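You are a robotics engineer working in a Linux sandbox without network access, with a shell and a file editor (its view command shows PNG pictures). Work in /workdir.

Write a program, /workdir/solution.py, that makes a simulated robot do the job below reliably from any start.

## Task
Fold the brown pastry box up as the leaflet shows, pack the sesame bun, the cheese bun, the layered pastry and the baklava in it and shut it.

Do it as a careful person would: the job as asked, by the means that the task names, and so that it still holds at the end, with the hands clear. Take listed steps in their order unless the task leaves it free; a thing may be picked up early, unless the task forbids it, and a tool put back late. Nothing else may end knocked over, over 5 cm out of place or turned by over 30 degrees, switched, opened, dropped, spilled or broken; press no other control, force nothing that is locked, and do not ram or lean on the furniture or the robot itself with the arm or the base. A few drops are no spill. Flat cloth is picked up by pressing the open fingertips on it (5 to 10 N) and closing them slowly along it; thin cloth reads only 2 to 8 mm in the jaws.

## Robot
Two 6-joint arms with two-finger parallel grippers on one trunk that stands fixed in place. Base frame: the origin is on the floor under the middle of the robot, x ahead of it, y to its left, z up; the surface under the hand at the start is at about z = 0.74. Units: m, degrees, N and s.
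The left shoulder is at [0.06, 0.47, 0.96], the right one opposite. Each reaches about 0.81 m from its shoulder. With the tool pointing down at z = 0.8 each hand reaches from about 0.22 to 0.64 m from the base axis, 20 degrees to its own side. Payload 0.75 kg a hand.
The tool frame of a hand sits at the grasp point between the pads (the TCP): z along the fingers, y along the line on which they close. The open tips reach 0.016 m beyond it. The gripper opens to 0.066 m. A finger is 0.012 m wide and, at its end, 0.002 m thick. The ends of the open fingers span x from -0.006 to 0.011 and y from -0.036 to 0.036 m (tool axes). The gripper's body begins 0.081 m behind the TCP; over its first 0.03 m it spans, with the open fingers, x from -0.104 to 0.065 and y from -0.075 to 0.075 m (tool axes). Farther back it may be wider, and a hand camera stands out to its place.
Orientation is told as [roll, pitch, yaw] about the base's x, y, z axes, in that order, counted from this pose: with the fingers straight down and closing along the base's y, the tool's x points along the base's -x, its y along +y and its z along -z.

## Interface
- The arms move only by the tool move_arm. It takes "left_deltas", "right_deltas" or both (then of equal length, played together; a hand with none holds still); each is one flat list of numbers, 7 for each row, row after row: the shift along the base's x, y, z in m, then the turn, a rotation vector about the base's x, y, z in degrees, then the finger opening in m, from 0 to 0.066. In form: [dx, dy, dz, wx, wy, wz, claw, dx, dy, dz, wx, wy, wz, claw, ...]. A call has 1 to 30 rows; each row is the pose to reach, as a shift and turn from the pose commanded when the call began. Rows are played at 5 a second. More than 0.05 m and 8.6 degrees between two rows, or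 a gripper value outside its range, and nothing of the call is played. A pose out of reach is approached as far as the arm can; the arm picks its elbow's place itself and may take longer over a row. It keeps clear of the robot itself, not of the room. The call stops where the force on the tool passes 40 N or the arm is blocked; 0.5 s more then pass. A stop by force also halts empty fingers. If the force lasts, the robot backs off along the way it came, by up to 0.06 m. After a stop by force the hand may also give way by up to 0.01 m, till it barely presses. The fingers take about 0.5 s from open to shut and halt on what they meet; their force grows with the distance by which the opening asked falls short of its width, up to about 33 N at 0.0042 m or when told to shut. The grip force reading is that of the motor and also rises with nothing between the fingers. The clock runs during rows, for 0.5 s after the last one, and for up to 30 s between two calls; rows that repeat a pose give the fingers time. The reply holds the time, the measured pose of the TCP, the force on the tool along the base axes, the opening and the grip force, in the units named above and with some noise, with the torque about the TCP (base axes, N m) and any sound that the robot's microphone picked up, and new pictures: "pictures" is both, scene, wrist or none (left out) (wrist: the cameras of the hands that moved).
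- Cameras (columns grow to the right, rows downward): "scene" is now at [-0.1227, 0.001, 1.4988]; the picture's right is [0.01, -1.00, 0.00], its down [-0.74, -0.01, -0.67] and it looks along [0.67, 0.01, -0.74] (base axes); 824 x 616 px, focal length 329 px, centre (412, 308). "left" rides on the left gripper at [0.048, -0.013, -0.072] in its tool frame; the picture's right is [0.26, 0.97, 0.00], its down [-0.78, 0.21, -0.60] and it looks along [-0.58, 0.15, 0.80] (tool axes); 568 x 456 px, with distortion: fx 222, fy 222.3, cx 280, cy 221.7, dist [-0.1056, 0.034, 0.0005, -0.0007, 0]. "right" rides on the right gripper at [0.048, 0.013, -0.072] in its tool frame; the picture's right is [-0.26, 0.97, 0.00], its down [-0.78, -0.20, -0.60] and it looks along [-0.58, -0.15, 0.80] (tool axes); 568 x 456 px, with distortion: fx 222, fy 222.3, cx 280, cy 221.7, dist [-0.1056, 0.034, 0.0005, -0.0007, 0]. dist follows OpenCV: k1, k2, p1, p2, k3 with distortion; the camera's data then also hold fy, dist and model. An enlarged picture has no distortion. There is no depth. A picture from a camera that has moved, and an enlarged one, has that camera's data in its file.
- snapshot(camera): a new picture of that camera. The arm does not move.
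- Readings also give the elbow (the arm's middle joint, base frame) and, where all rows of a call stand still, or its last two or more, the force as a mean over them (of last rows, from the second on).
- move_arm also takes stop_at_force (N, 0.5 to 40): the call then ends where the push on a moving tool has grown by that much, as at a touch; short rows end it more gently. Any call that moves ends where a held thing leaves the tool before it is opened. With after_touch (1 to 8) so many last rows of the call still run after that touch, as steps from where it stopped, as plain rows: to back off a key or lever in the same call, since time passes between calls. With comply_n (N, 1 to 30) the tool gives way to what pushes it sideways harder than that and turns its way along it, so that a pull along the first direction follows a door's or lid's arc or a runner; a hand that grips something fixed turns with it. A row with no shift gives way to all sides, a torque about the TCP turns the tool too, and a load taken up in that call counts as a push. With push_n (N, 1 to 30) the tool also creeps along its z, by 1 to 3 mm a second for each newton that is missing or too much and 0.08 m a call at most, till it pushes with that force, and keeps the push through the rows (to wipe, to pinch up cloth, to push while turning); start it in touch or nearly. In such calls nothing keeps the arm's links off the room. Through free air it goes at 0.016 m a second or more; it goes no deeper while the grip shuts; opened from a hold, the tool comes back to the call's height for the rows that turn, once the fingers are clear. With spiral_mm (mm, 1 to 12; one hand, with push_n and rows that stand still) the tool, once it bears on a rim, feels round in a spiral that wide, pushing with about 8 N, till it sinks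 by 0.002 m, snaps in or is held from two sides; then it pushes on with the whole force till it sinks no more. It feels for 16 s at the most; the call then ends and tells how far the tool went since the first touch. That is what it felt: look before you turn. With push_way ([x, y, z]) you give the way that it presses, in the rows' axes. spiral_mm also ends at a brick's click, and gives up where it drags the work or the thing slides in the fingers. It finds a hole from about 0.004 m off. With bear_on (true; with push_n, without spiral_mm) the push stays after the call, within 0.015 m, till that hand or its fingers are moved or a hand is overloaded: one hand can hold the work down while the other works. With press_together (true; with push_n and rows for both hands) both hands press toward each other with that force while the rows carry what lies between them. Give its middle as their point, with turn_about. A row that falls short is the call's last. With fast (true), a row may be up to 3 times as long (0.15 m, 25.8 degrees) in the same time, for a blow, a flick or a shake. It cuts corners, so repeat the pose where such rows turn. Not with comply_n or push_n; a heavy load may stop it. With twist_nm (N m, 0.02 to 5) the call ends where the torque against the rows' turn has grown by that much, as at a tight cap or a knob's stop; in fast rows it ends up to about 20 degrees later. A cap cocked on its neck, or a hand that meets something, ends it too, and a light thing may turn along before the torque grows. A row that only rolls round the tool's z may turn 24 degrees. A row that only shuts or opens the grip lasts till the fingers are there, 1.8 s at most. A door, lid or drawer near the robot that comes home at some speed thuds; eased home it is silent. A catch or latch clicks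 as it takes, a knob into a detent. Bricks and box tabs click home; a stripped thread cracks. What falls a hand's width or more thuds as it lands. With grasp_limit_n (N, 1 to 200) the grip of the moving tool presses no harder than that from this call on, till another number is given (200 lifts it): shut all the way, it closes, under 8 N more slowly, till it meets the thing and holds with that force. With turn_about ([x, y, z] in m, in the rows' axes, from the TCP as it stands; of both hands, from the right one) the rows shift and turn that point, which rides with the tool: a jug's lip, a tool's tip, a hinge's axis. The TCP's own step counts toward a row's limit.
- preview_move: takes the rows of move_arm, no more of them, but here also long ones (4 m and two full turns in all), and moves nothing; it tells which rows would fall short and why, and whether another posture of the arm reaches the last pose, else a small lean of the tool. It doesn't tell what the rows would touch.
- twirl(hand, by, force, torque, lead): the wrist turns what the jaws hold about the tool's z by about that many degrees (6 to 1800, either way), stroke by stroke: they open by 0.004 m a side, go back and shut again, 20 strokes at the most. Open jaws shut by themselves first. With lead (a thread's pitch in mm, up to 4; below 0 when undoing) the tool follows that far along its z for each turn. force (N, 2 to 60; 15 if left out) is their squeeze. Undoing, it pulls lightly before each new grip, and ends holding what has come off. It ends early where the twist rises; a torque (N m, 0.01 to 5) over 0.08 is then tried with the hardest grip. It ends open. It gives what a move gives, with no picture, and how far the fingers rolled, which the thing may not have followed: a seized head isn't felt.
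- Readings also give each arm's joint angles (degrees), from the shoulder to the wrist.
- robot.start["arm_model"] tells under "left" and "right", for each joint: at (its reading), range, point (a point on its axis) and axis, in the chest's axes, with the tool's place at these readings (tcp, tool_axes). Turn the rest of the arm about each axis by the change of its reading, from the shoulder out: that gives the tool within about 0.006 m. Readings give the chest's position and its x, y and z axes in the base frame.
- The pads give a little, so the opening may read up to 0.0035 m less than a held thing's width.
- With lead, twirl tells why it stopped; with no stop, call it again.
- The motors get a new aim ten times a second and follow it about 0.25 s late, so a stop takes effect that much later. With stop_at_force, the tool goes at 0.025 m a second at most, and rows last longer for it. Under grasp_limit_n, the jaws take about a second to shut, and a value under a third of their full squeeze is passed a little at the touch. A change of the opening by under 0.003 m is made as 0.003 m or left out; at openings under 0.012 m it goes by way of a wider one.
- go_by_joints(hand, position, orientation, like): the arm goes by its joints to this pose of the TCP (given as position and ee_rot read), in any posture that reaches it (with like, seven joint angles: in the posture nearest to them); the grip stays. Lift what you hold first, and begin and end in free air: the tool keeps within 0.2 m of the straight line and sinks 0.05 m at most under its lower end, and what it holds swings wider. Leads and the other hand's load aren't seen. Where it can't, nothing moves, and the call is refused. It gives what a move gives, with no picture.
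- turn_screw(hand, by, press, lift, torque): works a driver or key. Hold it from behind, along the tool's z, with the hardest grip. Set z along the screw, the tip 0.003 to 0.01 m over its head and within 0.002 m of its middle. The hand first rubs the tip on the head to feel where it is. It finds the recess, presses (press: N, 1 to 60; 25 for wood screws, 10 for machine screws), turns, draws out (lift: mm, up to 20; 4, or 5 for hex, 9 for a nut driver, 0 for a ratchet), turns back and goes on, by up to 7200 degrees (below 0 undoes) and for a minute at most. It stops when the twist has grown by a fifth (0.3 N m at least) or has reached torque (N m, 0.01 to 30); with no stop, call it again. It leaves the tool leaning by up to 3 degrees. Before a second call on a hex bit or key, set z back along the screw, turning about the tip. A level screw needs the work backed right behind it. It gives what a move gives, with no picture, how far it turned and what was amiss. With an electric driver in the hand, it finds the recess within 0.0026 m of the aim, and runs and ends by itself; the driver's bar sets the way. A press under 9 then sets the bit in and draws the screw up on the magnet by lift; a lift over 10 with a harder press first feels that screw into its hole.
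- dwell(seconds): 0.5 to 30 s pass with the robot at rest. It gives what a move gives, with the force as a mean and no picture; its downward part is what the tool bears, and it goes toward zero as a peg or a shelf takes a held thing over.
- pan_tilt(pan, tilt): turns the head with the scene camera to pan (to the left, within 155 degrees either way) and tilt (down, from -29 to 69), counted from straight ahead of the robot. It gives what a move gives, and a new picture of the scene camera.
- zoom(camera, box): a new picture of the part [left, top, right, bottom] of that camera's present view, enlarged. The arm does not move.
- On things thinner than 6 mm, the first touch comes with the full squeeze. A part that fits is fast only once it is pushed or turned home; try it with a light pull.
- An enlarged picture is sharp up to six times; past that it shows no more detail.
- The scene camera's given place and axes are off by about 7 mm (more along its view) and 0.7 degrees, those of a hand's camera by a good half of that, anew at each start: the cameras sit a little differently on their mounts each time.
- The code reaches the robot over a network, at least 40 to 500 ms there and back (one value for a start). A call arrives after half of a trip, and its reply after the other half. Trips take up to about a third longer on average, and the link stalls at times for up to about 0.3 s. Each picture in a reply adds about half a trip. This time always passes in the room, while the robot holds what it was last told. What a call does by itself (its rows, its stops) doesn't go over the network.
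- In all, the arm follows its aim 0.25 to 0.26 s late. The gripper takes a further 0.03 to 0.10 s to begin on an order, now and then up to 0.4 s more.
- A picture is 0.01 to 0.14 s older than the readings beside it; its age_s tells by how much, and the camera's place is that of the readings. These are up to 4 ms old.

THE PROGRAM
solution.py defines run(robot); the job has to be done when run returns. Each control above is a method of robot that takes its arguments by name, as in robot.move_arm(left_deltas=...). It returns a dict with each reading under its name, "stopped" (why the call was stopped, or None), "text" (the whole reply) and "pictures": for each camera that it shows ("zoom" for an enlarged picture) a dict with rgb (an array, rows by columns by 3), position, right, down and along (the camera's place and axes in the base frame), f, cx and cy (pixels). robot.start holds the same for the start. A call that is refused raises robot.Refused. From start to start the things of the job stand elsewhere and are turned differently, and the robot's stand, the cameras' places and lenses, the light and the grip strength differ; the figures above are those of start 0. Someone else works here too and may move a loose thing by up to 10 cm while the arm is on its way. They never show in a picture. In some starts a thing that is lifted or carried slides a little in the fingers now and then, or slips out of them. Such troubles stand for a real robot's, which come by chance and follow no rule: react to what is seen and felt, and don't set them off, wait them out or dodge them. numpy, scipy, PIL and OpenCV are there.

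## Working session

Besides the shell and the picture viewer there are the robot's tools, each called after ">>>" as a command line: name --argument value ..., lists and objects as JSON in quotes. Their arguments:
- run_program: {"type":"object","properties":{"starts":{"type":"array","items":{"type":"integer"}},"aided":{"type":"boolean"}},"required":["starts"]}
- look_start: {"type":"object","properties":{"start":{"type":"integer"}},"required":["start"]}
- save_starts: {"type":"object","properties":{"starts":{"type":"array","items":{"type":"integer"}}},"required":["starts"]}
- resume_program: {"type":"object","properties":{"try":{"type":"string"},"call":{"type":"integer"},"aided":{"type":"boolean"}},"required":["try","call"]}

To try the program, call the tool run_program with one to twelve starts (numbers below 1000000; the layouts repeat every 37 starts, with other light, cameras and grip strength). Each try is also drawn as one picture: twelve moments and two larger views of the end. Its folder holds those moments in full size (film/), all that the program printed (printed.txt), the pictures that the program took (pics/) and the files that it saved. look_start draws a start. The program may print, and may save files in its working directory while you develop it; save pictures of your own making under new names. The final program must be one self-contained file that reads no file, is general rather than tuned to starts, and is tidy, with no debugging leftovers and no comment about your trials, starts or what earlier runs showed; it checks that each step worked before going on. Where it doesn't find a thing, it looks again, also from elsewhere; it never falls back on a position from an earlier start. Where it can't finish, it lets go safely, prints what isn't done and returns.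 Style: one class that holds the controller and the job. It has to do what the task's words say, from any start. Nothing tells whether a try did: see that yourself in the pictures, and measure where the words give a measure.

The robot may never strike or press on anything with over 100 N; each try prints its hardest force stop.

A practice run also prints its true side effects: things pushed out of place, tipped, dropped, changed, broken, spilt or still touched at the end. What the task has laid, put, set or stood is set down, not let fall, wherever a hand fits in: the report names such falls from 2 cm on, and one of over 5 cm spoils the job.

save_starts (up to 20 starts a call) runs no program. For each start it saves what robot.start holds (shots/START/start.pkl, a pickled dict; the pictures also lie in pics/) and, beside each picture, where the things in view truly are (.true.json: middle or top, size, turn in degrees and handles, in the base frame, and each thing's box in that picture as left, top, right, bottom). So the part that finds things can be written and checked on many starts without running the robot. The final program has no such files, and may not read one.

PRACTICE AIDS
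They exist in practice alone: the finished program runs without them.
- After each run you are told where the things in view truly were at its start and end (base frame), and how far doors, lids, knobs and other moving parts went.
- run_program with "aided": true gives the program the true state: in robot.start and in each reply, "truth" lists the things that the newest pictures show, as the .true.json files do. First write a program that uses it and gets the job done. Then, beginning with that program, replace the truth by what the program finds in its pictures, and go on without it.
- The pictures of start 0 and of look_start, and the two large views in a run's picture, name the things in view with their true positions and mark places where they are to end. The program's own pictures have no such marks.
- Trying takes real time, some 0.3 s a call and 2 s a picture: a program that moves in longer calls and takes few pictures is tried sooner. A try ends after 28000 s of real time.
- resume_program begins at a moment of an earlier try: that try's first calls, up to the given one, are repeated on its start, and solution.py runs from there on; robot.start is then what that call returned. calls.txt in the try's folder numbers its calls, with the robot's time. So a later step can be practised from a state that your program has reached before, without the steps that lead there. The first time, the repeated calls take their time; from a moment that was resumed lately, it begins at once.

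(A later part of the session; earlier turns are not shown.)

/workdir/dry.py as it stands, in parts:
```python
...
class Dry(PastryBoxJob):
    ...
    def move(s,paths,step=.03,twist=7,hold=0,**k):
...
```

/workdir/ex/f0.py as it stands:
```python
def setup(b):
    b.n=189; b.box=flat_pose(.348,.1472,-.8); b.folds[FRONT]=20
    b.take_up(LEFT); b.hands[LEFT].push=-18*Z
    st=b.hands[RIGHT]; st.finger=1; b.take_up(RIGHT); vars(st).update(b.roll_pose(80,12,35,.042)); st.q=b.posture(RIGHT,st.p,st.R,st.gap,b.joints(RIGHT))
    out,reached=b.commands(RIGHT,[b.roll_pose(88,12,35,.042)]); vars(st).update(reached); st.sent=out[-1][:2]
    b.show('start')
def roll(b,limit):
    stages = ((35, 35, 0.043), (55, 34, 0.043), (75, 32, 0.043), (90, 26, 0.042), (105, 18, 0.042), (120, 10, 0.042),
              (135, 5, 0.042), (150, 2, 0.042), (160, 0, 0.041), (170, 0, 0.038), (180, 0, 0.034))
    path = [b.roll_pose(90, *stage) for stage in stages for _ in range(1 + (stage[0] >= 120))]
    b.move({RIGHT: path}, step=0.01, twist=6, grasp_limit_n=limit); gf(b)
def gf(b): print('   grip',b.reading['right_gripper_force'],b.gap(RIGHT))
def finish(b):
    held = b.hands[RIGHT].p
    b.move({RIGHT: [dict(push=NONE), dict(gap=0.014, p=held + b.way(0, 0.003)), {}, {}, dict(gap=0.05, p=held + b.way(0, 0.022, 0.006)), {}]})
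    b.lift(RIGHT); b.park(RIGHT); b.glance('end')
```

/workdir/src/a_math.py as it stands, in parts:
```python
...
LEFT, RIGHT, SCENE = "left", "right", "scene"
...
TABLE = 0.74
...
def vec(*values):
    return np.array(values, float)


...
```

```bash
cd /workdir; cat src/c_ctrl.py
```

```text
class Setback(Exception):
    """A step did not go as planned."""


class PastryBoxJob:
    """Drives both arms in calibrated coordinates and does the job."""

    def __init__(self, robot):
        self.robot = robot
        self.reading = dict(robot.start)
        self.head = robot.start["pictures"][SCENE]
        self.joint_offset = {hand: np.zeros(6) for hand in MIRROR}
        self.mount = {camera: np.zeros(6) for camera in (LEFT, RIGHT, SCENE)}
        self.box, self.folds, self.questions = None, np.zeros(PANEL_COUNT), ()
        self.room, self.clicks, self.locked, self.packed = None, 0, False, []
        self.hands = {hand: SimpleNamespace(finger=0, lag=np.zeros(6), push=NONE) for hand in MIRROR}
        for hand, state in self.hands.items():
            self.take_up(hand)
            state.sent = state.sent[0], TOOL_DOWN

    # ------------------------------------------------------------ motion

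    def call(self, control, **arguments):
        try:
            reply = getattr(self.robot, control)(**arguments)
        except self.robot.Refused as refusal:
            raise Setback(f"{control} was refused: {refusal}") from None
        self.reading.update(reply)
        self.clicks += sum(line.count("click") for line in reply["text"].splitlines() if "heard" in line)
        return reply

    def told_pose(self, hand):
        R = Rotation.from_euler("xyz", self.reading[hand + "_ee_rot"], degrees=True).as_matrix() @ TOOL_DOWN
        return np.array(self.reading[hand + "_position"]), R

    def joints(self, hand):
        coarse = np.radians(self.reading[hand + "_joint angles"])[[0, 1, 3, 4, 5, 6]]
        q = inverse(hand, *self.told_pose(hand), coarse)
        return coarse if q is None else q

    def gap(self, hand):
        return self.reading[hand + "_grip_width"]

    def tip_in_tool(self, hand, gap):
        """The steered point: the end of one finger's inner face, or midway between the two."""
        return vec(TIP_X, self.hands[hand].finger * gap / 2, TIP_Z)

    def tip(self, hand):
        p, R = forward(hand, self.joints(hand) + self.joint_offset[hand])
        return p + R @ self.tip_in_tool(hand, self.gap(hand))

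    def miss(self, hand):
        """How far the tip is from where it was sent."""
        return self.tip(hand) - self.hands[hand].p

    def steer_finger(self, hand, finger):
        state = self.hands[hand]
        state.p = state.p + state.R[:, 1] * (finger - state.finger) * state.gap / 2
        state.finger = finger

    def resting_command(self, hand):
        """The command that keeps the hand where it is; the robot falls back on it after a stop."""
        q = self.joints(hand)
        return forward(hand, q if self.pressing(hand) else q - 0.85 * sag(hand, q))

    def pressing(self, hand):
        return self.hands[hand].push[2] < -8

    def take_up(self, hand, sent=None):
        """Goes on from where the hand is."""
        state = self.hands[hand]
        state.sent = sent or self.resting_command(hand)
        state.p, state.R = self.tip(hand), forward(hand, self.joints(hand) + self.joint_offset[hand])[1]
        state.q, state.gap, state.push = self.joints(hand), self.gap(hand), NONE

    def posture(self, hand, p, R, gap, near=None):
        """Joint readings that put the tip at p, None if the arm has none."""
        q = inverse(hand, p - R @ self.tip_in_tool(hand, gap), R, near)
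        if q is None:
            return None
        q = q - self.joint_offset[hand]
        return q if ((q > JOINT_RANGE[:, 0]) & (q < JOINT_RANGE[:, 1])).all() else None

    def eased(self, hand, p, R, gap):
        """The orientation, leaned toward the shoulder if the arm cannot reach p otherwise."""
        axis = unit(np.cross(R[:, 2], p - shoulder(hand)))
        for angle in range(0, 40, 2):
            tried = turn(axis * angle) @ R
            if wrist_reach(hand, p, tried) < 0.595 and self.posture(hand, p, tried, gap) is not None:
                return tried
        return R

    def spread_out(self, paths, step, twist):
        """Fills the paths in with small steps, the same number for each hand."""
        keys = ("p", "R", "gap", "push")
        rows = {hand: [{key: getattr(self.hands[hand], key) for key in keys}] for hand in paths}
        for k in range(max(map(len, paths.values()))):
            legs = {hand: (rows[hand][-1], {**rows[hand][-1], **path[min(k, len(path) - 1)]})
                    for hand, path in paths.items()}
            count = max(max(np.linalg.norm(b["p"] - a["p"]) / step, np.linalg.norm(turn_between(b["R"], a["R"])) / twist)
                        for a, b in legs.values())
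            count = max(1, int(np.ceil(count - 1e-6)))
            for hand, (a, b) in legs.items():
                for share in np.arange(1, count + 1) / count:
                    row = {key: a[key] * (1 - share) + b[key] * share for key in ("p", "gap", "push")}
                    rows[hand].append({**row, "R": turn(turn_between(b["R"], a["R"]) * share) @ a["R"]})
        return {hand: path[1:] for hand, path in rows.items()}

    def commands(self, hand, rows):
        """Poses to command so that the soft joints reach the rows and press with the rows' push."""
        state, out = self.hands[hand], []
        last, lag = state.q, state.lag
        for row in rows:
            q = self.posture(hand, row["p"], row["R"], row["gap"], last)
            if q is None or row["p"][2] < TABLE - 0.006:
                raise Setback(f"the {hand} hand cannot go to {np.round(row['p'], 3)}")
            lag, last = np.clip(lag + (q - last) / np.radians(0.25), -1, 1), q
            give = jacobian(hand, q, self.tip_in_tool(hand, row["gap"])).T @ row["push"] / JOINT_STIFFNESS
            droop = sag(hand, q)
            lead = (JOINT_FRICTION + FRICTION_PER_SAG * np.abs(droop)) * lag
            out.append((*forward(hand, q - droop + lead + give), row["gap"]))
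        return out, dict(rows[-1], q=last, lag=lag)

    def move(self, paths, step=0.03, twist=7, hold=0, **options):
        """Moves the hands along lists of waypoints, each with any of p, R, gap and push, and stays hold rows."""
        paths = {hand: [path] if isinstance(path, dict) else path for hand, path in paths.items()}
        rows = {hand: path + path[-1:] * hold for hand, path in self.spread_out(paths, step, twist).items()}
        planned = {hand: self.commands(hand, path) for hand, path in rows.items()}
        reply = self.play([dict(zip(rows, poses)) for poses in zip(*(poses for poses, _ in planned.values()))], **options)
        for hand, (_, reached) in planned.items():
            vars(self.hands[hand]).update(reached)
        return reply

    def within_limits(self, goals):
        """The commands with more of them in between wherever a step is longer than the robot allows."""
        rows = [{hand: self.hands[hand].sent for hand in goals[0]}]
        for goal in goals:
            legs = {hand: (p, R, goal[hand][0] - p, turn_between(goal[hand][1], R)) for hand, (p, R, *_) in rows[-1].items()}
            count = 1 + int(max(max(np.linalg.norm(leg[2]) / 0.048, np.linalg.norm(leg[3]) / 8.3) for leg in legs.values()))
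            rows += [{hand: (p + shift * share, turn(twist * share) @ R, goal[hand][2])
                      for hand, (p, R, shift, twist) in legs.items()} for share in np.arange(1, count + 1) / count]
        return rows[1:]

    def play(self, goals, pictures=None, carrying=False, **options):
        """Sends the commands; card that slips from between the fingers halts the robot but is no reason to end."""
        while goals:
            goals = self.within_limits(goals)
            batch, goals = goals[:30], goals[30:]
            for hand in batch[0]:
                p0, R0 = self.hands[hand].sent
                options[hand + "_deltas"] = [float(x) for p, R, gap in (row[hand] for row in batch)
                                             for x in (*(p - p0), *turn_between(R, R0), np.clip(gap, 0, FULL_GAP))]
            if pictures and not goals:
                options["pictures"] = pictures
            reply = self.call("move_arm", **options)
            slipped = re.search(r"row (\d+).*left the tool", reply["stopped"] or "")
            if slipped and not carrying:
                resting = {hand: (*state.sent, state.gap) for hand, state in self.hands.items()}
                goals = [{**resting, **row} for row in batch[int(slipped[1]) - 1:] + goals]
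                for hand, state in self.hands.items():
                    state.sent = self.resting_command(hand)
            elif reply["stopped"]:
                for hand in MIRROR:
                    self.take_up(hand)
                raise Setback(f"the arm was stopped: {reply['stopped']}")
            else:
                for hand, (p, R, _) in batch[-1].items():
                    self.hands[hand].sent = p, R
                if max(map(float, re.findall(r"short by ([\d.]+) m", reply["text"])), default=0) > 0.008:
                    for hand in batch[-1]:
                        self.take_up(hand, self.hands[hand].sent)
                    raise Setback("the arm fell short")
        return reply

    def settle(self, hand):
        """In free air: where the hand comes to rest shows how far the robot's commanded pose is from the one on record."""
        state = self.hands[hand]
        (p, R), (goal, axes) = self.told_pose(hand), forward(hand, state.q)
        gain = 1 if np.linalg.norm(p - goal) > 0.003 else 0.5
        state.sent = state.sent[0] + gain * (p - goal), turn(gain * turn_between(R, axes)) @ state.sent[1]

    def travel(self, goals, hold=1, **options):
        """Long moves through free air, evenly in the joints and never lower than their ends."""
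        paths = {}
        for hand, goal in goals.items():
            state = self.hands[hand]
            goal = {"R": state.R, "gap": state.gap, **goal}
            q = self.posture(hand, goal["p"], goal["R"], goal["gap"])
            if q is None:
                raise Setback(f"the {hand} hand cannot reach {np.round(goal['p'], 3)}")
            paths[hand] = []
            count = 2 + int(np.abs(q - state.q).max() / np.radians(7))
            for share in np.arange(1, count + 1) / count:
                p, R = forward(hand, state.q + (q - state.q) * share + self.joint_offset[hand])
                p = p + R @ self.tip_in_tool(hand, goal["gap"])
                p[2] = max(p[2], min(state.p[2], goal["p"][2]))
                paths[hand].append(dict(p=p, R=R, gap=goal["gap"], push=NONE))
        reply = self.move(paths, step=0.047, twist=8.2, hold=hold, **options)
        for hand in goals:
            self.settle(hand)
        return reply

    def clear_height(self, hand):
        """The height at which a hand passes over all that is on its side of the table."""
        card = card_points(self.box, self.folds) if self.box is not None else np.zeros((1, 3))
        near = card[:, 2] if hand == LEFT else card[card[:, 1] < card[:, 1].min() + 0.18, 2]
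        return max(TABLE + 0.1, near.max() + 0.04)

    def lift(self, *hands):
        """Takes the hands straight up, with the jaws a little open so that no card comes along."""
        paths = {}
        for hand in hands:
            state = self.hands[hand]
            up, gap = vec(*state.p[:2], max(state.p[2], self.clear_height(hand))), max(state.gap, 0.012)
            paths[hand] = [dict(push=NONE), dict(p=up, R=self.eased(hand, up, state.R, gap), gap=gap)]
        self.move(paths)

    def park(self, *hands):
        """Takes the hands out of the way and out of the head camera's view of the work."""
        spots = {hand: vec(0.3, -0.52 * MIRROR[hand], TABLE + 0.29) for hand in hands}
        hands = [hand for hand in hands if np.linalg.norm(self.hands[hand].p - spots[hand]) > 0.04]
        low = [hand for hand in hands if self.hands[hand].p[2] < self.clear_height(hand) - 0.005]
        if low:
            self.lift(*low)
        for hand in hands:
            self.steer_finger(hand, 0)
        if hands:
            self.travel({hand: dict(p=spots[hand], R=self.leaning(0, 0, 45, False)) for hand in hands})

    def let_go(self):
        """Frees both hands from whatever they hold or press on, the upper one first, and parks them."""
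        for hand, state in sorted(self.hands.items(), key=lambda item: -item[1].p[2]):
            for back in (0.03, 0.0, 0.0):
                try:
                    if state.p[2] < self.clear_height(hand):
                        self.steer_finger(hand, 0)
                        opened = min(FULL_GAP, max(state.gap, self.gap(hand) + 0.014))
                        self.move({hand: [dict(push=NONE), dict(gap=opened), {}, dict(p=state.p - back * state.R[:, 2])]})
                    self.park(hand)
                    break
                except Setback:
                    continue

    # ------------------------------------------------------------ the box's frame

    def at(self, x, y, z=0.0):
        return apply(self.box, vec(x, y, z))

    def way(self, x, y, z=0.0):
        return self.box[:3, :3] @ vec(x, y, z)

    def in_box(self, p):
        return (p - self.box[:3, 3]) @ self.box[:3, :3]

    def leaning(self, to_x, to_y, facing, in_box=True):
        """Tool orientation with the wrist leaning toward X and Y and the hand's camera facing a bearing."""
        c, s = cos_sin(facing)
        R = tool_axes(-vec(*np.tan(np.radians([to_x, to_y])), 1), vec(-s, c, 0))
        return self.box[:3, :3] @ R if in_box else R

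    def reaching(self, hand, points, facing, lean=(0, 0), reach=0.575):
        """The orientation with the least added lean toward the shoulder that brings all points within reach."""
        toward = unit((shoulder(hand) - np.mean(points, 0))[:2]) @ self.box[:2, :2]
        for extra in np.arange(0, 0.7, 0.025):
            R = self.leaning(*np.degrees(np.arctan(np.tan(np.radians(lean)) + extra * toward)), facing)
            if wrist_reach(hand, np.array(points), R) < reach:
                return R
        raise Setback(f"the box is out of the {hand} hand's reach")

    def tip_clearance(self, hand, R):
        """How far the lowest corner of the fingertip lies below the steered point."""
        finger = self.hands[hand].finger
        thickness = abs(R[2, 1]) if finger == 0 else max(0, -finger * R[2, 1])
        return abs(R[2, 0]) * TIP_HALF_WIDTH + thickness * TIP_THICKNESS

    # ------------------------------------------------------------ seeing

    def camera_pose(self, view, joint_offset, mount):
        pose = view.told @ nudge(mount)
        if view.camera == SCENE:
            return pose
        true, told = (rigid(*forward(view.camera, view.q + offset)[::-1]) for offset in (joint_offset, 0))
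        return true @ np.linalg.inv(told) @ pose

    def view(self, camera, picture):
        view = make_view(picture)
        view.camera, view.q = camera, None if camera == SCENE else self.joints(camera)
        view.pose = self.camera_pose(view, self.joint_offset.get(camera), self.mount[camera])
        return view

    def hand_view(self, hand):
        return self.view(hand, self.call("snapshot", camera=hand)["pictures"][hand])

    def scene_view(self, points):
        """An enlarged picture of the head camera that shows all the points."""
        head = self.view(SCENE, self.head)
        pixels, size = project(head, points), np.array(head.rgb.shape[1::-1])
        half = np.minimum(((pixels.max(0) - pixels.min(0)) / size).max() / 2 * size + 12, size / 2)
        middle = np.clip((pixels.max(0) + pixels.min(0)) / 2, half, size - half)
        window = [int(x) for x in (*(middle - half), *(middle + half))]
        return self.view(SCENE, self.call("zoom", camera=SCENE, box=window)["pictures"]["zoom"])

    def area_view(self, middle, span):
        return self.scene_view(np.array([(middle[0] + x, middle[1] + y, TABLE) for x in (-span, span) for y in (-span, span)]))

    def box_view(self, questions=()):
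        states = [{}] + [states[k] for states in questions for k in (0, len(states) // 2, -1)]
        return self.scene_view(np.vstack([card_points(self.box, with_angles(self.folds, state)) for state in states]))

    def turn_head(self, pan=8, tilt=54):
        self.head = self.call("pan_tilt", pan=pan, tilt=tilt)["pictures"][SCENE]
        return self.view(SCENE, self.head)

    def find_blank(self):
        """Finds the flat blank anywhere on the table and returns a close view of it with the fit."""
        for pan, tilt in ((8, 54), (25, 45), (-15, 45)):
            view = self.turn_head(pan, tilt)
            fits = [fit_box([view], pose, self.folds, (0.01, 0.01, 0.01, 0.5, 0.5, 3), reaches=(6, 4, 3, 3))
                    for pose in search_box(view, flat_pose(0.45, 0.1, 0), self.folds, 0.42, range(-90, 91, 2))]
            self.box = max(fits, key=lambda fit: fit.hits).pose
            view = self.box_view()
            fit = fit_box([view], self.box, self.folds, (0.02, 0.02, 0.02, 2, 2, 3))
            if fit.quality > 0.6:
                self.box = flat_pose(*place_of(fit.pose))
                return view, fit
        raise Setback("the flat box is not in sight")

    def look(self, *questions, hands=()):
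        """Brings the box's place up to date, and its creases as far as they are asked about."""
        views = [self.box_view(questions)] + [self.hand_view(hand) for hand in hands]
        fit = fit_state(views, self.box, self.folds, questions)
        if fit.quality < 0.66:
            wide = self.area_view(self.at(0, 0.05), 0.4)
            models = [self.folds] + [sure_part(self.folds, questions)] * bool(questions)
            found = max((fit_on_table([wide], pose, model) for model in models
                         for pose in search_box(wide, self.box, model, 0.15, range(-44, 45, 2))), key=lambda fit: fit.hits)
            if apart(found.pose, fit.pose) > 0.003:
                self.box = found.pose
                views[0] = self.box_view(questions)
                fit = max(fit, fit_state(views, self.box, self.folds, questions), key=lambda fit: fit.quality)
        if fit.quality < 0.45:
            raise Setback("the box is not in sight")
        self.box, self.folds = fit.pose, fit.folds
        return fit

    # ------------------------------------------------------------ calibration

    def calibrate(self):
        """Finds the joints' offsets and the cameras' places from pictures of the blank in several postures."""
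        postures = {LEFT: [(0, 0, 90), (-25, 0, 45), (20, 0, 0), (0, 30, -30), (0, 0, -90), (0, -20, 10)],
                    RIGHT: [(-10, -25, 90), (0, -5, 80), (-30, -10, 55), (-20, -35, 35), (15, -20, 5), (-5, -30, -25)]}
        self.park(LEFT, RIGHT)
        view, fit = self.find_blank()
        shots = [self.measure_shot(view, fit)]
        for hand, over in ((LEFT, -0.03), (RIGHT, -0.13)):
            for to_x, to_y, facing in postures[hand]:
                R, p = self.leaning(to_x, to_y, facing, False), self.at(0, over, 0.13)
                p[0] = np.clip(p[0], 0.33, 0.40)
                while wrist_reach(hand, p, R) > 0.575:
                    p[1] -= 0.01 * MIRROR[hand]
                reply = self.travel({hand: dict(p=p, R=R, gap=FULL_GAP)}, hold=2, pictures="wrist")
                view = self.view(hand, reply["pictures"][hand])
                fit = self.fit_loosely(view, self.tip(hand))
                if fit.quality > 0.7 and fit.hits > 60:
                    shots.append(self.measure_shot(view, fit))
                    self.solve_calibration(shots)
            self.park(hand)
            if sum(shot.view.camera == hand for shot in shots) < 4:
                raise Setback(f"the {hand} hand's camera does not see the flat box")
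            before = self.box
            self.look()
            if apart(before, self.box) > 0.006:
                raise Setback("the flat box has been moved")
        self.room = free_room(self.view(SCENE, self.head))

    def fit_loosely(self, view, tip):
        """Fits the blank to a picture of a hand whose pose may be some degrees off."""
        best = None
        for tilt in [NONE] + [sign * 3 * axis for axis in (X, Y, Z) for sign in (1, -1)]:
            start = rigid(turn(tilt), tip - turn(tilt) @ tip) @ self.box
            fit = fit_box([view], start, self.folds, (0.02, 0.02, 0.02, 6, 6, 6), reaches=(20, 14, 10, 7, 5, 3, 3))
            if best is None or fit.hits > best.hits:
                best = fit
            if best.quality > 0.9:
                break
        return best

    @staticmethod
    def measure_shot(view, fit):
        """The blank's pose before the camera, with weights that allow for what the model leaves out."""
        lever = np.radians(np.cross(np.eye(3), fit.pose[:3, 3] - view.pose[:3, 3]).T)
        carry = np.block([[np.eye(3), lever], [np.zeros((3, 3)), np.eye(3)]])
        covariance = fit.covariance + carry @ np.diag([0.0004] * 3 + [0.1 * (view.camera != SCENE)] * 3) ** 2 @ carry.T
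        return SimpleNamespace(view=view, seen=fit.pose, then=view.pose, weights=np.linalg.inv(np.linalg.cholesky(covariance)))

    def solve_calibration(self, shots):
        joint_spread = np.radians([0.6, 0.8, 0.8, 2.2, 2.2, 2.2])
        hand_spread, scene_spread = [0.003] * 3 + [0.35] * 3, [0.006, 0.006, 0.01, 0.6, 0.6, 0.6]
        spread = np.r_[joint_spread, joint_spread, hand_spread, hand_spread, scene_spread]

        def unpack(x):
            parts = (x[:30] * spread).reshape(5, 6)
            return (dict(zip((LEFT, RIGHT), parts)), dict(zip((LEFT, RIGHT, SCENE), parts[2:])),
                    self.box @ nudge(vec(x[30] / 100, x[31] / 100, 0, 0, 0, x[32])))

        def misfit(x):
            offsets, mounts, box = unpack(x)
            out = [x[:30]]
            for shot in shots:
                camera = shot.view.camera
                seen = shot.then @ np.linalg.inv(self.camera_pose(shot.view, offsets.get(camera), mounts[camera])) @ box
                out.append(shot.weights @ np.r_[seen[:3, 3] - shot.seen[:3, 3], turn_between(seen[:3, :3], shot.seen[:3, :3])])
            return np.concatenate(out)

        solution = least_squares(misfit, np.zeros(33), loss="soft_l1", f_scale=2)
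        self.joint_offset, self.mount, self.box = unpack(solution.x)
        for hand, state in self.hands.items():
            self.take_up(hand, state.sent)
        return solution
```

```bash
cd /workdir; cat src/dev.py; echo ------; cat ex/f0.py; echo -----; cat ex/f1.py | tail -40; echo ----; cat mk2.py; cat lg.sh; cat ex/full.py
```

```text
# ======================= DEV ONLY
import pickle, base64, builtins, sys, traceback, time
np.set_printoptions(precision=1,suppress=True,linewidth=220)
def print(*a):
    with open('log.txt','a') as f: builtins.print(*a,file=f)
TN={'front wall':FRONT,'wall top':TOP,'inner wall':INNER,'back wall':BACK,'lid':LID,'lid flap':FLAP,'right side':7,'left side':8,'right lid wing':9,'left lid wing':10,'right front ear':11,'right back ear':12,'left front ear':13,'left back ear':14}
SN=['B','fw','top','in','bw','lid','flap','S+','S-','W+','W-','E+f','E+b','E-f','E-b']
class Dev(PastryBoxJob):
    def __init__(s,robot):
        s.n=0; s.T={}; s.quiet=False
        if STATE:
            import zlib; d=pickle.loads(zlib.decompress(base64.b64decode(STATE))); s.__dict__.update(d); s.robot=robot; s.reading={**s.reading,**robot.start}
        else: super().__init__(robot)
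        s.note(robot.start)
    def mark(s,name):
        d={k:v for k,v in s.__dict__.items() if k not in('robot',)}
        d['reading']={k:v for k,v in s.reading.items() if k not in('pictures','truth')}; d['head']={**s.head,'rgb':np.zeros_like(s.head['rgb'])[:,:,:3]}
        import zlib
        open('state_%s.txt'%name,'w').write('%d %s'%(s.n,base64.b64encode(zlib.compress(pickle.dumps(d))).decode())); print('=====',name,'call',s.n,'t',s.reading['t'])
    def note(s,r):
        for t in r.get('truth') or []: s.T[t['name'].replace('brown pastry box ','')]={**t,'n':s.n}
    def call(s,control,**kw):
        s.n+=1; r=super().call(control,**kw); s.note(r)
        snd=[l for l in r['text'].split('\n') if 'sound' in l.lower() or 'click' in l.lower()]
        if snd: print('SOUND',snd)
        if r.get('stopped') or 'short' in r['text']: print('STOPPED',r.get('stopped'),[l for l in r['text'].split('\n') if 'short' in l])
        return r
    def move(s,paths,**kw):
        try: return super().move(paths,**kw)
        finally:
            fr=sys._getframe(1)
            if not s.quiet and s.box is not None and fr.f_code.co_name not in('park','lift','calibrate','travel'): s.show('%s:%d'%(fr.f_code.co_name,fr.f_lineno),paths)
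    def show(s,tag,hs=MIRROR):
        for h in hs:
            A=s.box[:3,:3]; print(f'[{s.n}]',tag,h[0],'B',s.in_box(s.tip(h))*1000,'err',s.miss(h)@A*1000,'F',np.array(s.reading[h+'_ft_force'])@A,'g %.1f'%(s.gap(h)*1000),'q',np.round(np.degrees(s.joints(h))).astype(int))
    def truth(s,tag='',fit=None):
        b=s.T.get('brown pastry box',{}); yaw=turn_between(s.box[:3,:3],np.eye(3))[2]
        print('  >',tag,'[%d]'%s.n,'true',b.get('centre'),b.get('yaw'),'tilt',b.get('tilt'),'est-true',(s.box[:2,3]-b['centre'][:2])*1000 if b else s.box[:2,3]*1000,'%.1f'%yaw,'q %.2f'%fit.quality if fit else '',
          ' '.join('%s=%.*f%s%s'%(SN[i],int(i in (1,2,3)),s.T[k]['now'],'' if s.T[k]['n']>=s.n-2 else '?','' if s.T[k]['now']==s.folds[i] else '/%.0f'%s.folds[i]) for k,i in TN.items() if k in s.T and (abs(s.T[k]['now'])>0.9 or abs(s.folds[i])>.9)))
    def settle(s,h):
        p=s.hands[h].sent[0]; super().settle(h); d=(s.hands[h].sent[0]-p)*1e3
        if np.linalg.norm(d)>3: print('SETTLE',h,d)
    def true_fold(s,i): return s.T[[k for k in TN if TN[k]==i][0]]['now']
    def cheat(s):
        for k,i in TN.items():
            if k in s.T: s.folds[i]=s.T[k]['now']
    def look(s,*a,**kw):
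        fit=super().look(*a,**kw); s.truth('look:'+sys._getframe(1).f_code.co_name,fit); return fit
    def peek(s,tag=''):
        v=s.box_view(); s.cheat()
        b=s.T.get('brown pastry box',{})
        fit=fit_box([v],s.box,s.folds,(0.02,0.02,1e-4,.01,.01,5),reaches=(30,20,12,8,5,3,3))
        if fit.quality>.5: s.box=flat_pose(*fit.pose[:2,3],turn_between(fit.pose[:3,:3],np.eye(3))[2])
        s.truth(tag,fit)
    def glance(s,tag=''):
        s.box_view(); s.truth(tag)
    def measure_shot(s,view,fit):
        print('shot',view.camera,'q %.2f hits %d'%(fit.quality,fit.hits),None if view.q is None else np.round(np.degrees(view.q))); return PastryBoxJob.measure_shot(view,fit)
    def solve_calibration(s,shots):
        s.sol=None; r=super().solve_calibration(shots); s.sol=(r.cost,np.sqrt(np.diag(np.linalg.inv(r.jac.T@r.jac))),np.linalg.norm(r.fun[30:].reshape(-1,6),axis=1)); return r
    def count_pastries(s):
        f=super().count_pastries()
        print('  pastries',[(p.kind.name[:3],'%.2f'%p.match,'r%.2f'%p.redness,s.near(p)) for p in f]); return f
    def look_down_on(s,*a):
        p=super().look_down_on(*a); print('  down',p.kind.name,'%.2f'%p.match,s.near(p)); return p
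    def near(s,p):
        c=[(np.linalg.norm(p.xy-t['centre'][:2]),k,t) for k,t in s.T.items() if k in('sesame bun','cheese bun','layered pastry','baklava')]
        if not c: return np.round(s.in_box(vec(*p.xy,TABLE))[:2]*1000)
        _,k,t=min(c,key=lambda x:x[0]); return '%s %s dyaw %.0f B%s'%(k[:3],(p.xy-t['centre'][:2])*1000,(p.yaw-t['yaw']+90)%180-90,s.in_box(np.array(t['centre']))*1000)
    def plan_carry(s,*a):
        r=super().plan_carry(*a); print('  carry',a[0].kind.name,a[1]*1000,'swing %.0f tip %d'%r[1:],'tool',r[0][:,2]*100); return r
    def bring_to(s,goal,*a):
        print('  bring_to',goal*(1000,1000,1),'from',place_of(s.box)*(1000,1000,1)); super().bring_to(goal,*a)
    def calibrate(s):
        super().calibrate(); print('cal cost %.1f'%s.sol[0],s.sol[2])
        for h in MIRROR: print(h,np.degrees(s.joint_offset[h]),s.mount[h]*[1e3,1e3,1e3,1,1,1])
        print('scene',s.mount[SCENE]*[1e3,1e3,1e3,1,1,1]); s.truth('cal')
def run(robot):
    b=Dev(robot)
    try: experiment(b)
    except Exception: print(traceback.format_exc())
def close_up(b,hand,pt,half,name):
    v=b.hand_view(hand); c=np.clip(project(v,pt[None])[0],half+1,np.array([567,455])-half)
    r=b.call('zoom',camera=hand,box=[int(c[0]-half),int(c[1]-half*.8),int(c[0]+half),int(c[1]+half*.8)])
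    cv2.imwrite(name,(255*(r['pictures']['zoom']['rgb'][::-1,::-1,2::-1]/255)**.5).astype(np.uint8))
------
def setup(b):
    b.n=189; b.box=flat_pose(.348,.1472,-.8); b.folds[FRONT]=20
    b.take_up(LEFT); b.hands[LEFT].push=-18*Z
    st=b.hands[RIGHT]; st.finger=1; b.take_up(RIGHT); vars(st).update(b.roll_pose(80,12,35,.042)); st.q=b.posture(RIGHT,st.p,st.R,st.gap,b.joints(RIGHT))
    out,reached=b.commands(RIGHT,[b.roll_pose(88,12,35,.042)]); vars(st).update(reached); st.sent=out[-1][:2]
    b.show('start')
def roll(b,limit):
    stages = ((35, 35, 0.043), (55, 34, 0.043), (75, 32, 0.043), (90, 26, 0.042), (105, 18, 0.042), (120, 10, 0.042),
              (135, 5, 0.042), (150, 2, 0.042), (160, 0, 0.041), (170, 0, 0.038), (180, 0, 0.034))
    path = [b.roll_pose(90, *stage) for stage in stages for _ in range(1 + (stage[0] >= 120))]
    b.move({RIGHT: path}, step=0.01, twist=6, grasp_limit_n=limit); gf(b)
def gf(b): print('   grip',b.reading['right_gripper_force'],b.gap(RIGHT))
def finish(b):
    held = b.hands[RIGHT].p
    b.move({RIGHT: [dict(push=NONE), dict(gap=0.014, p=held + b.way(0, 0.003)), {}, {}, dict(gap=0.05, p=held + b.way(0, 0.022, 0.006)), {}]})
    b.lift(RIGHT); b.park(RIGHT); b.glance('end')
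-----
def setup(b):
    b.n=189; b.box=flat_pose(.348,.1472,-.8); b.folds[FRONT]=20
    b.take_up(LEFT); b.hands[LEFT].push=-18*Z
    st=b.hands[RIGHT]; st.finger=1; b.take_up(RIGHT); vars(st).update(b.roll_pose(80,12,35,.042)); st.q=b.posture(RIGHT,st.p,st.R,st.gap,b.joints(RIGHT))
    out,reached=b.commands(RIGHT,[b.roll_pose(88,12,35,.042)]); vars(st).update(reached); st.sent=out[-1][:2]
    b.show('start')
def roll(b,limit):
    stages = ((35, 35, 0.043), (55, 34, 0.043), (75, 32, 0.043), (90, 26, 0.042), (105, 18, 0.042), (120, 10, 0.042),
              (135, 5, 0.042), (150, 2, 0.042), (160, 0, 0.041), (170, 0, 0.038), (180, 0, 0.034))
    path = [b.roll_pose(90, *stage) for stage in stages for _ in range(1 + (stage[0] >= 120))]
    b.move({RIGHT: path}, step=0.01, twist=6, grasp_limit_n=limit); gf(b)
def gf(b): print('   grip',b.reading['right_gripper_force'],b.gap(RIGHT))
def finish(b):
    held = b.hands[RIGHT].p
    b.move({RIGHT: [dict(push=NONE), dict(gap=0.014, p=held + b.way(0, 0.003)), {}, {}, dict(gap=0.05, p=held + b.way(0, 0.022, 0.006)), {}]})
    b.lift(RIGHT); b.park(RIGHT); b.glance('end')
def experiment(b):
    setup(b); roll(b,200)
    b.move({RIGHT: dict(gap=0.0)}, hold=6, grasp_limit_n=7); gf(b)
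    b.move({RIGHT: dict(p=vec(*b.hands[RIGHT].p[:2], TABLE + 0.012), push=-7 * Z)}, step=0.003, hold=2); gf(b)
    finish(b)
----
import sys,glob
# mk2.py EXP [RUN STAGE]
parts=sorted(glob.glob('src/[a-z]_*.py'))+['src/dev.py','ex/%s.py'%sys.argv[1]]; st='None'
if len(sys.argv)>2:
    d='runs/'+sys.argv[2]; n,b=open('%s/state_%s.txt'%(d,sys.argv[3])).read().split(); st=repr(b); print('resume',d,'call',n)
open('solution.py','w').write(''.join(open(p).read() for p in parts)+'STATE=%s\n'%st)
#!/bin/bash
# lg.sh RUN FROM [hide] [width] : log from a mark on
sed -n "/$2/,\$p" /workdir/runs/$1/log.txt | grep -Ev "^shot|^left|^right|^scene|hover:|look:confirm${3:+|$3}" | sed -E 's/ +/ /g; s/\[ /[/g; s/ tilt 0//; s/, 0.74[12]\]/]/' | cut -c1-${4:-170}
def experiment(b):
    steps=b.steps()
    for i in range(getattr(b,'k',0),len(steps)):
        b.k=i; b.mark('s%d'%i)
        try: steps[i][1]()
        except Setback as e:
            print('FAILED',steps[i][0],e); b.let_go(); b.glance('end'); return
    b.k=len(steps); b.mark('end'); b.glance('end'); print('DONE t',b.reading['t'])
```

```bash
cd /workdir; ls runs | tail -12; for s in 38 50 56; do echo "== $s"; ./lg.sh 076_start$s/ 's3 call' 'press_down|crease_by|release_wall|grip_wall' 190 | head -34; done; cat runs/077*/log.txt | cut -c1-200
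```

```text
074_start1
074_start13
074_start16
074_start19
075_start1
075_start19
075_start7
076_start38
076_start50
076_start53
076_start56
077_start38
== 38
===== s3 call 153 t 393.6
 bring_to [350. 145. 0.] from [392.7 168.2 -1.1]
[158] lead:1143 l B [44. -19.7 39.3] err [-0.5 1.7 -0.7] F [4.3 -2.7 -1.7] g 1.9 q [41 40 81 -1 58 129]
 > look:bring_to [162] true [0.355, 0.148] -1.0 est-true [-6.9 -1.8] -0.6 q 0.95 bw=1/0 lid=-2/0 S+=90/89 S-=90/88 W-=1/0 E+f=86/86 E+b=88/88 E-f=86/85 E-b=88/88
 > look:check [181] true [0.355, 0.149] -1.0 est-true [-7. -1.8] -0.8 q 0.91 fw=19.2/20 top=0.3/-1 bw=2/0 lid=-1/0 S+=90/89 S-=89/88 W-=1/0 E+f=86/86 E+b=88/88 E-f=85/85 E-b=88/88
 bring_to [350. 145. 0.] from [348. 147.2 -0.8]
 > look:hold_floor [186] true [0.355, 0.149] -1.0 est-true [-7.2 -2.1] -0.9 q 0.92 fw=19.2/20 top=0.3/-1 bw=2/0 lid=-1/0 S+=90/89 S-=89/88 W-=1?/0 E+f=86/86 E+b=88/88 E-f=85/85 E-b=88/88
[189] roll_inner_wall:1343 r B [4.3 -90.1 103.5] err [4.3 -3.5 -0. ] F [-3.1 -6.3 2.4] g 63.8 q [52 36 87 41 32 23]
[190] roll_inner_wall:1347 r B [0.8 -76.7 22.9] err [0.8 5.8 2.4] F [4.7 10.1 -4.3] g 14.1 q [71 58 56 -33 58 87]
[191] roll_inner_wall:1348 r B [0.8 -82. 23.1] err [0.8 0.5 2.6] F [-3.7 -10.9 3.9] g 8.3 q [71 58 55 -33 60 87]
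[192] draw_down:1360 r B [0.9 -82. 23.1] err [0.9 0.5 2.6] F [-4. -10.9 3.5] g 8.3 q [71 58 55 -33 60 87]
[193] draw_down:1362 r B [0.8 -81.4 22.4] err [0.8 1.1 10.4] F [-7.1 -18.1 21.3] g 8.3 q [71 59 54 -33 61 87]
[194] roll_inner_wall:1353 r B [-1. -60.4 18.4] err [-1. 0.1 0.4] F [0.7 1.3 -2.2] g 50.4 q [71 59 55 -33 60 87]
 > look:check [198] true [0.359, 0.15] 0.0 est-true [-6.6 -2. ] 0.2 q 0.93 fw=51.5/50 top=51.0/45 in=63.3/72 bw=2/0 lid=-2/0 S+=90/89 S-=90/88 W-=1/0 E+f=87/86 E+b=88/88 E-f=87/85 E-b=88/88
 bring_to [350. 145. 0.] from [352.4 148. 0.2]
 > look:hold_floor [203] true [0.359, 0.15] 0.0 est-true [-6.4 -1.9] 0.2 q 0.91 fw=51.5/50 top=51.0/45 in=63.2/72 bw=2/0 lid=-2?/0 S+=90/89 S-=90/88 W-=1?/0 E+f=87/86 E+b=88/88 E-f=87/85 E-b
[206] roll_inner_wall:1343 r B [-1.2 -49.7 49.7] err [-1.2 -5.4 -10.3] F [-3.3 -5.4 1.3] g 64.3 q [53 48 78 52 29 13]
[207] roll_inner_wall:1347 r B [9.5 -69.4 16.6] err [9.5 13.1 -3.9] F [6. 12.8 -8.6] g 44.2 q [69 58 56 -33 57 87]
[208] roll_inner_wall:1348 r B [9. -69.1 16.1] err [9. 13.4 -4.4] F [-0.1 -7.9 -2.6] g 44.2 q [70 59 54 -32 59 85]
[209] roll_inner_wall:1353 r B [4.8 -65.4 23.2] err [4.8 -4.9 -3.3] F [1.2 -1. -3.6] g 50.2 q [70 58 55 -32 59 84]
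 > look:check [213] true [0.357, 0.148] 0.0 est-true [-6.5 -2.3] -0.4 q 0.94 fw=51.3/51 top=35.0/27 in=59.6/69 bw=2/0 lid=-2/0 S+=90/89 S-=90/88 W-=1/0 E+f=88/86 E+b=88/88 E-f=88/85 E-b=88/8
 bring_to [350. 145. 0.] from [350.5 145.7 -0.4]
 > look:hold_floor [218] true [0.357, 0.148] 0.0 est-true [-6.5 -2. ] -0.5 q 0.95 fw=51.3/51 top=35.0/27 in=59.6/69 bw=2/0 lid=-2?/0 S+=90/89 S-=90/88 W-=1?/0 E+f=88/86 E+b=88/88 E-f=88/85 E
[221] roll_inner_wall:1343 r B [-0. -52.1 53.5] err [-0. -6.9 -11.4] F [-2.4 -6.6 1.8] g 64.3 q [54 47 80 51 28 15]
[222] roll_inner_wall:1347 r B [11.5 -72.9 14. ] err [11.5 9.6 -6.5] F [8.4 15.5 -9. ] g 44.0 q [69 58 57 -33 58 88]
[223] roll_inner_wall:1348 r B [11.3 -72.7 13.9] err [11.3 9.8 -6.6] F [-0.8 -8.2 -2.7] g 44.0 q [70 59 56 -33 58 87]
[224] roll_inner_wall:1353 r B [5.1 -65.1 23.8] err [5.1 -4.6 -2.7] F [1.3 -1.4 -3.5] g 50.1 q [70 58 56 -33 59 86]
 > look:check [228] true [0.356, 0.146] -1.0 est-true [-6.3 -1.8] -0.5 q 0.95 fw=51.3/50 top=35.1/29 in=59.5/67 bw=2/0 lid=-2/0 S+=90/89 S-=90/88 W-=1/0 E+f=88/86 E+b=88/88 E-f=88/85 E-b=88/
 bring_to [350. 145. 0.] from [349.7 144.2 -0.5]
 > look:hold_floor [233] true [0.356, 0.146] -1.0 est-true [-6. -1.7] -0.5 q 0.94 fw=51.3/50 top=35.1/29 in=59.5/67 bw=2/0 lid=-2?/0 S+=90/89 S-=90/88 W-=1?/0 E+f=88/86 E+b=88/88 E-f=88/85 E
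[236] roll_inner_wall:1343 r B [0.1 -52.4 53.7] err [0.1 -7.4 -10.8] F [-3.2 -6.6 2.7] g 64.2 q [54 46 81 52 27 13]
[237] roll_inner_wall:1347 r B [11.5 -70.8 15.7] err [11.5 11.7 -4.8] F [6.4 14.3 -9.2] g 44.2 q [70 58 58 -33 57 88]
[238] roll_inner_wall:1348 r B [11.3 -70.7 15.3] err [11.3 11.8 -5.2] F [-0.6 -8. -1.9] g 44.2 q [70 58 57 -33 58 87]
[239] roll_inner_wall:1353 r B [4.4 -64.3 24.7] err [4.4 -3.8 -1.8] F [1.4 0.7 -2.6] g 50.2 q [70 57 57 -33 59 86]
== 50
===== s3 call 160 t 448.2
 bring_to [350. 145. 0.] from [386.1 169.3 -0.6]
[165] lead:1143 l B [53. -22.4 39.7] err [1.6 0.6 -0.3] F [5. -3.6 -2.1] g 2.0 q [40 40 82 -1 59 128]
 > look:bring_to [169] true [0.349, 0.147] 0.0 est-true [1.3 -1.4] -0.4 q 0.94 lid=-1/0 S+=90/89 S-=89/87 W-=1/0 E+f=87/87 E+b=88/88 E-f=87/86 E-b=88/88
SETTLE left [-1. -3.5 -0.5]
 > look:check [188] true [0.349, 0.145] 0.0 est-true [1.2 -1.3] -0.0 q 0.89 fw=18.8/18 in=0.1/4 lid=-1/0 S+=90/89 S-=89/87 W-=1/0 E+f=86/87 E+b=88/88 E-f=86/86 E-b=88/88
 bring_to [350. 145. 0.] from [350.2 143.7 -0. ]
SETTLE left [2.6 4.4 -2.4]
 > look:hold_floor [193] true [0.349, 0.145] 0.0 est-true [1.2 -1.4] -0.1 q 0.95 fw=18.8/18 in=0.1?/4 lid=-1/0 S+=90/89 S-=89/87 W-=1?/0 E+f=86/87 E+b=88/88 E-f=86/86 E-b=88/88
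SETTLE right [-0.9 -3. -0. ]
[196] roll_inner_wall:1343 r B [3.9 -87.6 103.2] err [3.9 -1.1 -0.3] F [-3.3 -5.9 0.8] g 64.0 q [52 37 87 41 34 22]
[197] roll_inner_wall:1347 r B [0.9 -74.5 23.5] err [0.9 8. 3. ] F [4.2 9. -2.6] g 15.2 q [71 57 58 -34 58 87]
[198] roll_inner_wall:1348 r B [1.4 -80.6 23.2] err [1.4 1.9 2.7] F [-4.3 -10.3 5.8] g 8.3 q [71 58 56 -33 60 86]
[199] draw_down:1360 r B [1.4 -80.2 23.2] err [1.4 2.3 2.7] F [-4.2 -10.3 5.3] g 8.9 q [71 58 56 -33 60 86]
SOUND ['heard: click, click']
[200] draw_down:1362 r B [3.1 -79.9 15.6] err [3.1 2.6 3.6] F [-1.6 -6. 11.3] g 9.2 q [71 59 56 -34 60 86]
[201] roll_inner_wall:1353 r B [1.9 -60.5 16.5] err [1.9 0. -1.5] F [0.3 1.8 -2.1] g 50.2 q [71 58 57 -34 60 86]
SETTLE left [-1.7 -3.8 3.9]
 > look:check [205] true [0.352, 0.147] 1.0 est-true [1.6 -0.9] 0.9 q 0.92 fw=89.6/88 top=79.4/74 in=99.7/104 bw=1/0 lid=-1/0 S+=90/89 S-=90/87 W-=1/0 E+f=90/87 E+b=87/88 E-f=90/86 E-b=88/88
SETTLE right [-1.1 2.9 -0.5]
[210] seat_tabs:1371 r B [-4.3 -81.3 56.1] err [-4.3 0.1 -2.4] F [2. 5.3 28.9] g 60.1 q [55 45 74 30 39 124]
 > look:check [213] true [0.352, 0.144] 1.0 est-true [1.1 -1.4] 0.7 q 0.89 fw=89.5/88 top=95.0/66 in=84.2/117 bw=1/0 lid=-1/0 S+=90/89 S-=90/87 W-=1/0 E+f=90/87 E+b=87/88 E-f=90/86 E-b=88/88
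===== s4 call 213 t 588.7
 bring_to [350. 150. 0.] from [353.1 142.6 0.7]
[218] crease_back_wall:1400 l B [1.1 45.1 178.4] err [1.1 2.3 0.1] F [0.5 -1.2 2.7] g 8.6 q [17 11 130 86 61 -49]
[219] crease_back_wall:1401 l B [2.6 -85.2 29.4] err [2.6 2.8 -0.6] F [-3.4 5.2 0.1] g 8.6 q [54 43 77 0 60 52]
SETTLE left [2.3 4. -0.1]
 > look:check [223] true [0.354, 0.147] 1.0 est-true [1.5 -0.8] 0.2 q 0.70 fw=89.5/90 top=90.8/90 in=88.4/90 bw=17/15 lid=-1/1 S+=90/90 S-=90/90 W-=1/0 E+f=90/87 E+b=87/88 E-f=90/86 E-b=87/8
 bring_to [350. 140. 0.] from [355.5 146.2 0.2]
 > look:hold_front_wall [228] true [0.354, 0.147] 1.0 est-true [1.5 -1.1] 0.2 q 0.86 fw=89.5/90 top=90.8/90 in=88.4/90 bw=17/15 lid=-1?/1 S+=90/90 S-=90/90 W-=1?/0 E+f=90/87 E+b=87/88 E-f=90
[232] raise_lid:1428 l B [-0.3 -2.5 188.6] err [-0.3 1.8 -0.2] F [-3.5 4.4 -0.5] g 65.7 q [50 23 80 0 77 48]
[233] raise_lid:1429 l B [0. 222.2 193.2] err [0. -0.7 -0.2] F [2.9 -0.4 0.3] g 65.7 q [8 -7 121 27 65 -6]
[234] raise_lid:1430 l B [-1.9 256.5 269.5] err [-1.9 -2.3 -0.9] F [-0.4 -0.7 -1.7] g 65.7 q [1 -12 111 25 81 -5]
 > look:check [236] true [0.354, 0.147] 1.0 est-true [0.5 -1.6] 0.8 q 0.74 fw=89.5/90 top=90.9/90 in=88.4/90 bw=17?/39 lid=16?/14 S+=90/90 S-=90/90 W-=1?/0 E+f=90/87 E+b=88/88 E-f=90/86 E-b=
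== 56
===== s3 call 162 t 404.9
 bring_to [350. 145. 0.] from [393.4 170. -0.2]
[167] lead:1143 l B [47.7 -23.9 38.8] err [1.3 0.4 -1.2] F [4.7 -3.1 -2.3] g 2.0 q [40 41 80 1 61 125]
 > look:bring_to [171] true [0.35, 0.146] 0.0 est-true [2.9 -0.7] 0.2 q 0.91 bw=1/0 lid=-2/0 S+=90/86 S-=89/88 W-=1/0 E+f=85/87 E+b=88/88 E-f=86/85 E-b=87/86
SETTLE right [-2.6 -0.9 -1.2]
 > look:check [190] true [0.351, 0.145] 0.0 est-true [3.5 -0.3] 0.2 q 0.83 fw=19.4/20 in=0.0/-1 bw=2/0 lid=-1/0 S+=90/86 S-=89/88 W-=1/0 E+f=84/87 E+b=88/88 E-f=86/85 E-b=87/86
 bring_to [350. 145. 0.] from [354.5 144.7 0.2]
 > look:hold_floor [195] true [0.351, 0.145] 0.0 est-true [3.2 -0.5] 0.1 q 0.84 fw=19.4/20 in=0.0?/-1 bw=2/0 lid=-1/0 S+=90/86 S-=89/88 W-=1?/0 E+f=84/87 E+b=88/88 E-f=86/85 E-b=87/86
[198] roll_inner_wall:1343 r B [3.4 -89.4 104.7] err [3.4 -2.9 1.2] F [-3. -5.2 0.8] g 63.4 q [51 37 86 40 36 26]
[199] roll_inner_wall:1347 r B [0.7 -77. 23. ] err [0.7 5.5 2.5] F [2.8 7.4 -5.8] g 14.8 q [70 57 57 -35 59 91]
[200] roll_inner_wall:1348 r B [1.2 -82.6 23.4] err [1.2 -0.1 2.9] F [-5.1 -12. 7.1] g 8.4 q [70 58 56 -34 61 89]
[201] draw_down:1360 r B [1.3 -82.5 23.4] err [1.3 0. 2.9] F [-5.3 -11.7 6.9] g 8.4 q [70 58 56 -34 61 89]
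[202] draw_down:1362 r B [1.7 -82.2 23. ] err [1.7 0.3 11. ] F [-9.5 -18.2 22.8] g 8.5 q [71 59 55 -35 62 90]
[203] roll_inner_wall:1353 r B [-0.3 -60. 17.9] err [-0.3 0.5 -0.1] F [0.2 0.8 -2. ] g 50.5 q [71 59 56 -34 60 90]
 > look:check [207] true [0.353, 0.147] 1.0 est-true [3.9 0. ] 0.9 q 0.81 fw=89.7/87 top=74.7/89 in=104.2/68 bw=2/0 lid=-2/0 S+=90/86 S-=90/88 W-=1/0 E+f=90/87 E+b=88/88 E-f=90/85 E-b=87/86
 bring_to [350. 145. 0.] from [356.9 147. 0.9]
 > look:hold_floor [212] true [0.353, 0.147] 1.0 est-true [3.7 0. ] 0.9 q 0.75 fw=89.7/87 top=74.8/89 in=104.2/68 bw=2/0 lid=-2?/0 S+=90/86 S-=90/88 W-=1?/0 E+f=90/87 E+b=88/88 E-f=90/85 E-b
SETTLE right [-4. 1.6 0.2]
[215] roll_inner_wall:1343 r B [0.2 -49.6 52.3] err [0.2 -5.2 -7.7] F [-3.1 -3.7 1.4] g 64.6 q [53 49 77 50 32 17]
[216] roll_inner_wall:1347 r B [3.7 -84.2 20.1] err [3.7 -1.7 -0.4] F [3.1 8.5 -3.7] g 11.3 q [70 58 57 -35 59 89]
[217] roll_inner_wall:1348 r B [3.8 -85.3 20.1] err [3.8 -2.8 -0.4] F [-6.7 -13.8 5.4] g 8.5 q [70 59 55 -34 61 88]
[218] draw_down:1360 r B [3.9 -85.2 20.1] err [3.9 -2.7 -0.4] F [-5.9 -12.3 4.7] g 8.5 q [70 59 55 -34 61 88]
[219] draw_down:1362 r B [4.5 -85. 19.9] err [4.5 -2.5 7.9] F [-8.9 -17.3 19.6] g 8.5 q [70 59 55 -35 61 89]
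[220] roll_inner_wall:1353 r B [4. -62.4 18.2] err [4. -1.9 0.2] F [1.4 1.1 -3.1] g 49.6 q [70 59 55 -35 60 88]
SETTLE right [3.8 -2.1 1.1]
 > look:check [224] true [0.354, 0.148] 1.0 est-true [3.4 -0.8] 0.9 q 0.81 fw=89.6/87 top=77.5/84 in=101.5/73 bw=2/0 lid=-2/0 S+=90/86 S-=90/88 W-=1/0 E+f=90/87 E+b=88/88 E-f=90/85 E-b=87/86
 bring_to [350. 145. 0.] from [357.4 147.2 0.9]
 > look:hold_floor [229] true [0.354, 0.148] 1.0 est-true [2.5 -0.9] 0.8 q 0.80 fw=89.6/87 top=77.5/84 in=101.5/73 bw=2/0 lid=-2?/0 S+=90/86 S-=90/88 W-=1?/0 E+f=90/87 E+b=88/88 E-f=90/85 E-
SETTLE right [-3.2 0.1 -1. ]
[232] roll_inner_wall:1343 r B [0.7 -48. 49.8] err [0.7 -3.6 -10.2] F [-3.7 -4.3 1.4] g 63.6 q [53 49 77 50 32 17]
[233] roll_inner_wall:1347 r B [5.1 -84. 19.2] err [5.1 -1.5 -1.3] F [1.5 2.8 -2.7] g 11.8 q [70 58 56 -34 59 89]
[234] roll_inner_wall:1348 r B [5.4 -85.2 19.1] err [5.4 -2.7 -1.4] F [-6.1 -14.1 6.8] g 8.4 q [70 59 55 -34 61 88]
[235] draw_down:1360 r B [5.4 -85.1 19.1] err [5.4 -2.6 -1.4] F [-6.2 -13.8 5.2] g 8.4 q [70 59 55 -34 61 88]
[236] draw_down:1362 r B [6. -84.5 18.8] err [6. -2. 6.8] F [-9.3 -19.1 19.7] g 8.5 q [70 60 54 -34 62 89]
[189] start l B [-0.9 31.   4.2] err [0. 0. 0.] F [-0.9  3.3 24.5] g 0.0 q [ 33  32 111  37  39  89]
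[189] start r B [  3.9 -90.4 103.4] err [ 3.9 -3.8 -0.1] F [-2.8 -5.6  1.1] g 63.8 q [52 36 87 41 32 23]
[190] roll:1786 r B [  0.5 -78.5  22.7] err [0.5 4.  2.2] F [ 4.7 10.4 -6. ] g 12.8 q [ 71  58  56 -33  58  87]
   grip 7.7 0.0128
[191] experiment:1794 r B [  0.6 -78.3  22.7] err [0.6 4.2 2.2] F [ -5.1 -12.7   5.5] g 13.0 q [ 71  59  54 -32  61  86]
   grip 7.3 0.013
[192] experiment:1795 r B [  2.1 -76.9  13.6] err [2.1 5.6 1.6] F [-0.5 -3.9  9.8] g 13.8 q [ 71  60  53 -33  60  87]
   grip 7.4 0.0138
[193] finish:1790 r B [ -0.9 -58.2  18.8] err [-0.9  2.3  0.8] F [ 1.2  6.3 -3.2] g 50.2 q [ 71  59  56 -33  58  87]
  > end [196] true [0.356, 0.151, 0.741] 0.0 tilt 0 est-true [-8.  -3.8] -0.8  fw=51.0/20 top=52.1/0 in=59.0/0 bw=2/0 lid=-2?/0 S+=90/89 S-=90/88 W-=1?/0 E+f=87/86 E+b=88/88 E-f=87/85 E-b=88/88
```

```bash
cd /workdir; cp ex/f0.py ex/f2.py; cat >> ex/f2.py <<'E'
def experiment(b):
    setup(b); roll(b,200)
    b.move({RIGHT: dict(gap=0.004)}, hold=5); gf(b)
    b.move({RIGHT: dict(gap=0.0088)}, hold=4); gf(b)
    b.move({RIGHT: dict(p=vec(*b.hands[RIGHT].p[:2], TABLE + 0.012), push=-10 * Z)}, step=0.003, hold=2); gf(b)
    finish(b)
E
python3 mk2.py f2 076_start38 s3
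```

```text
resume runs/076_start38 call 153
```

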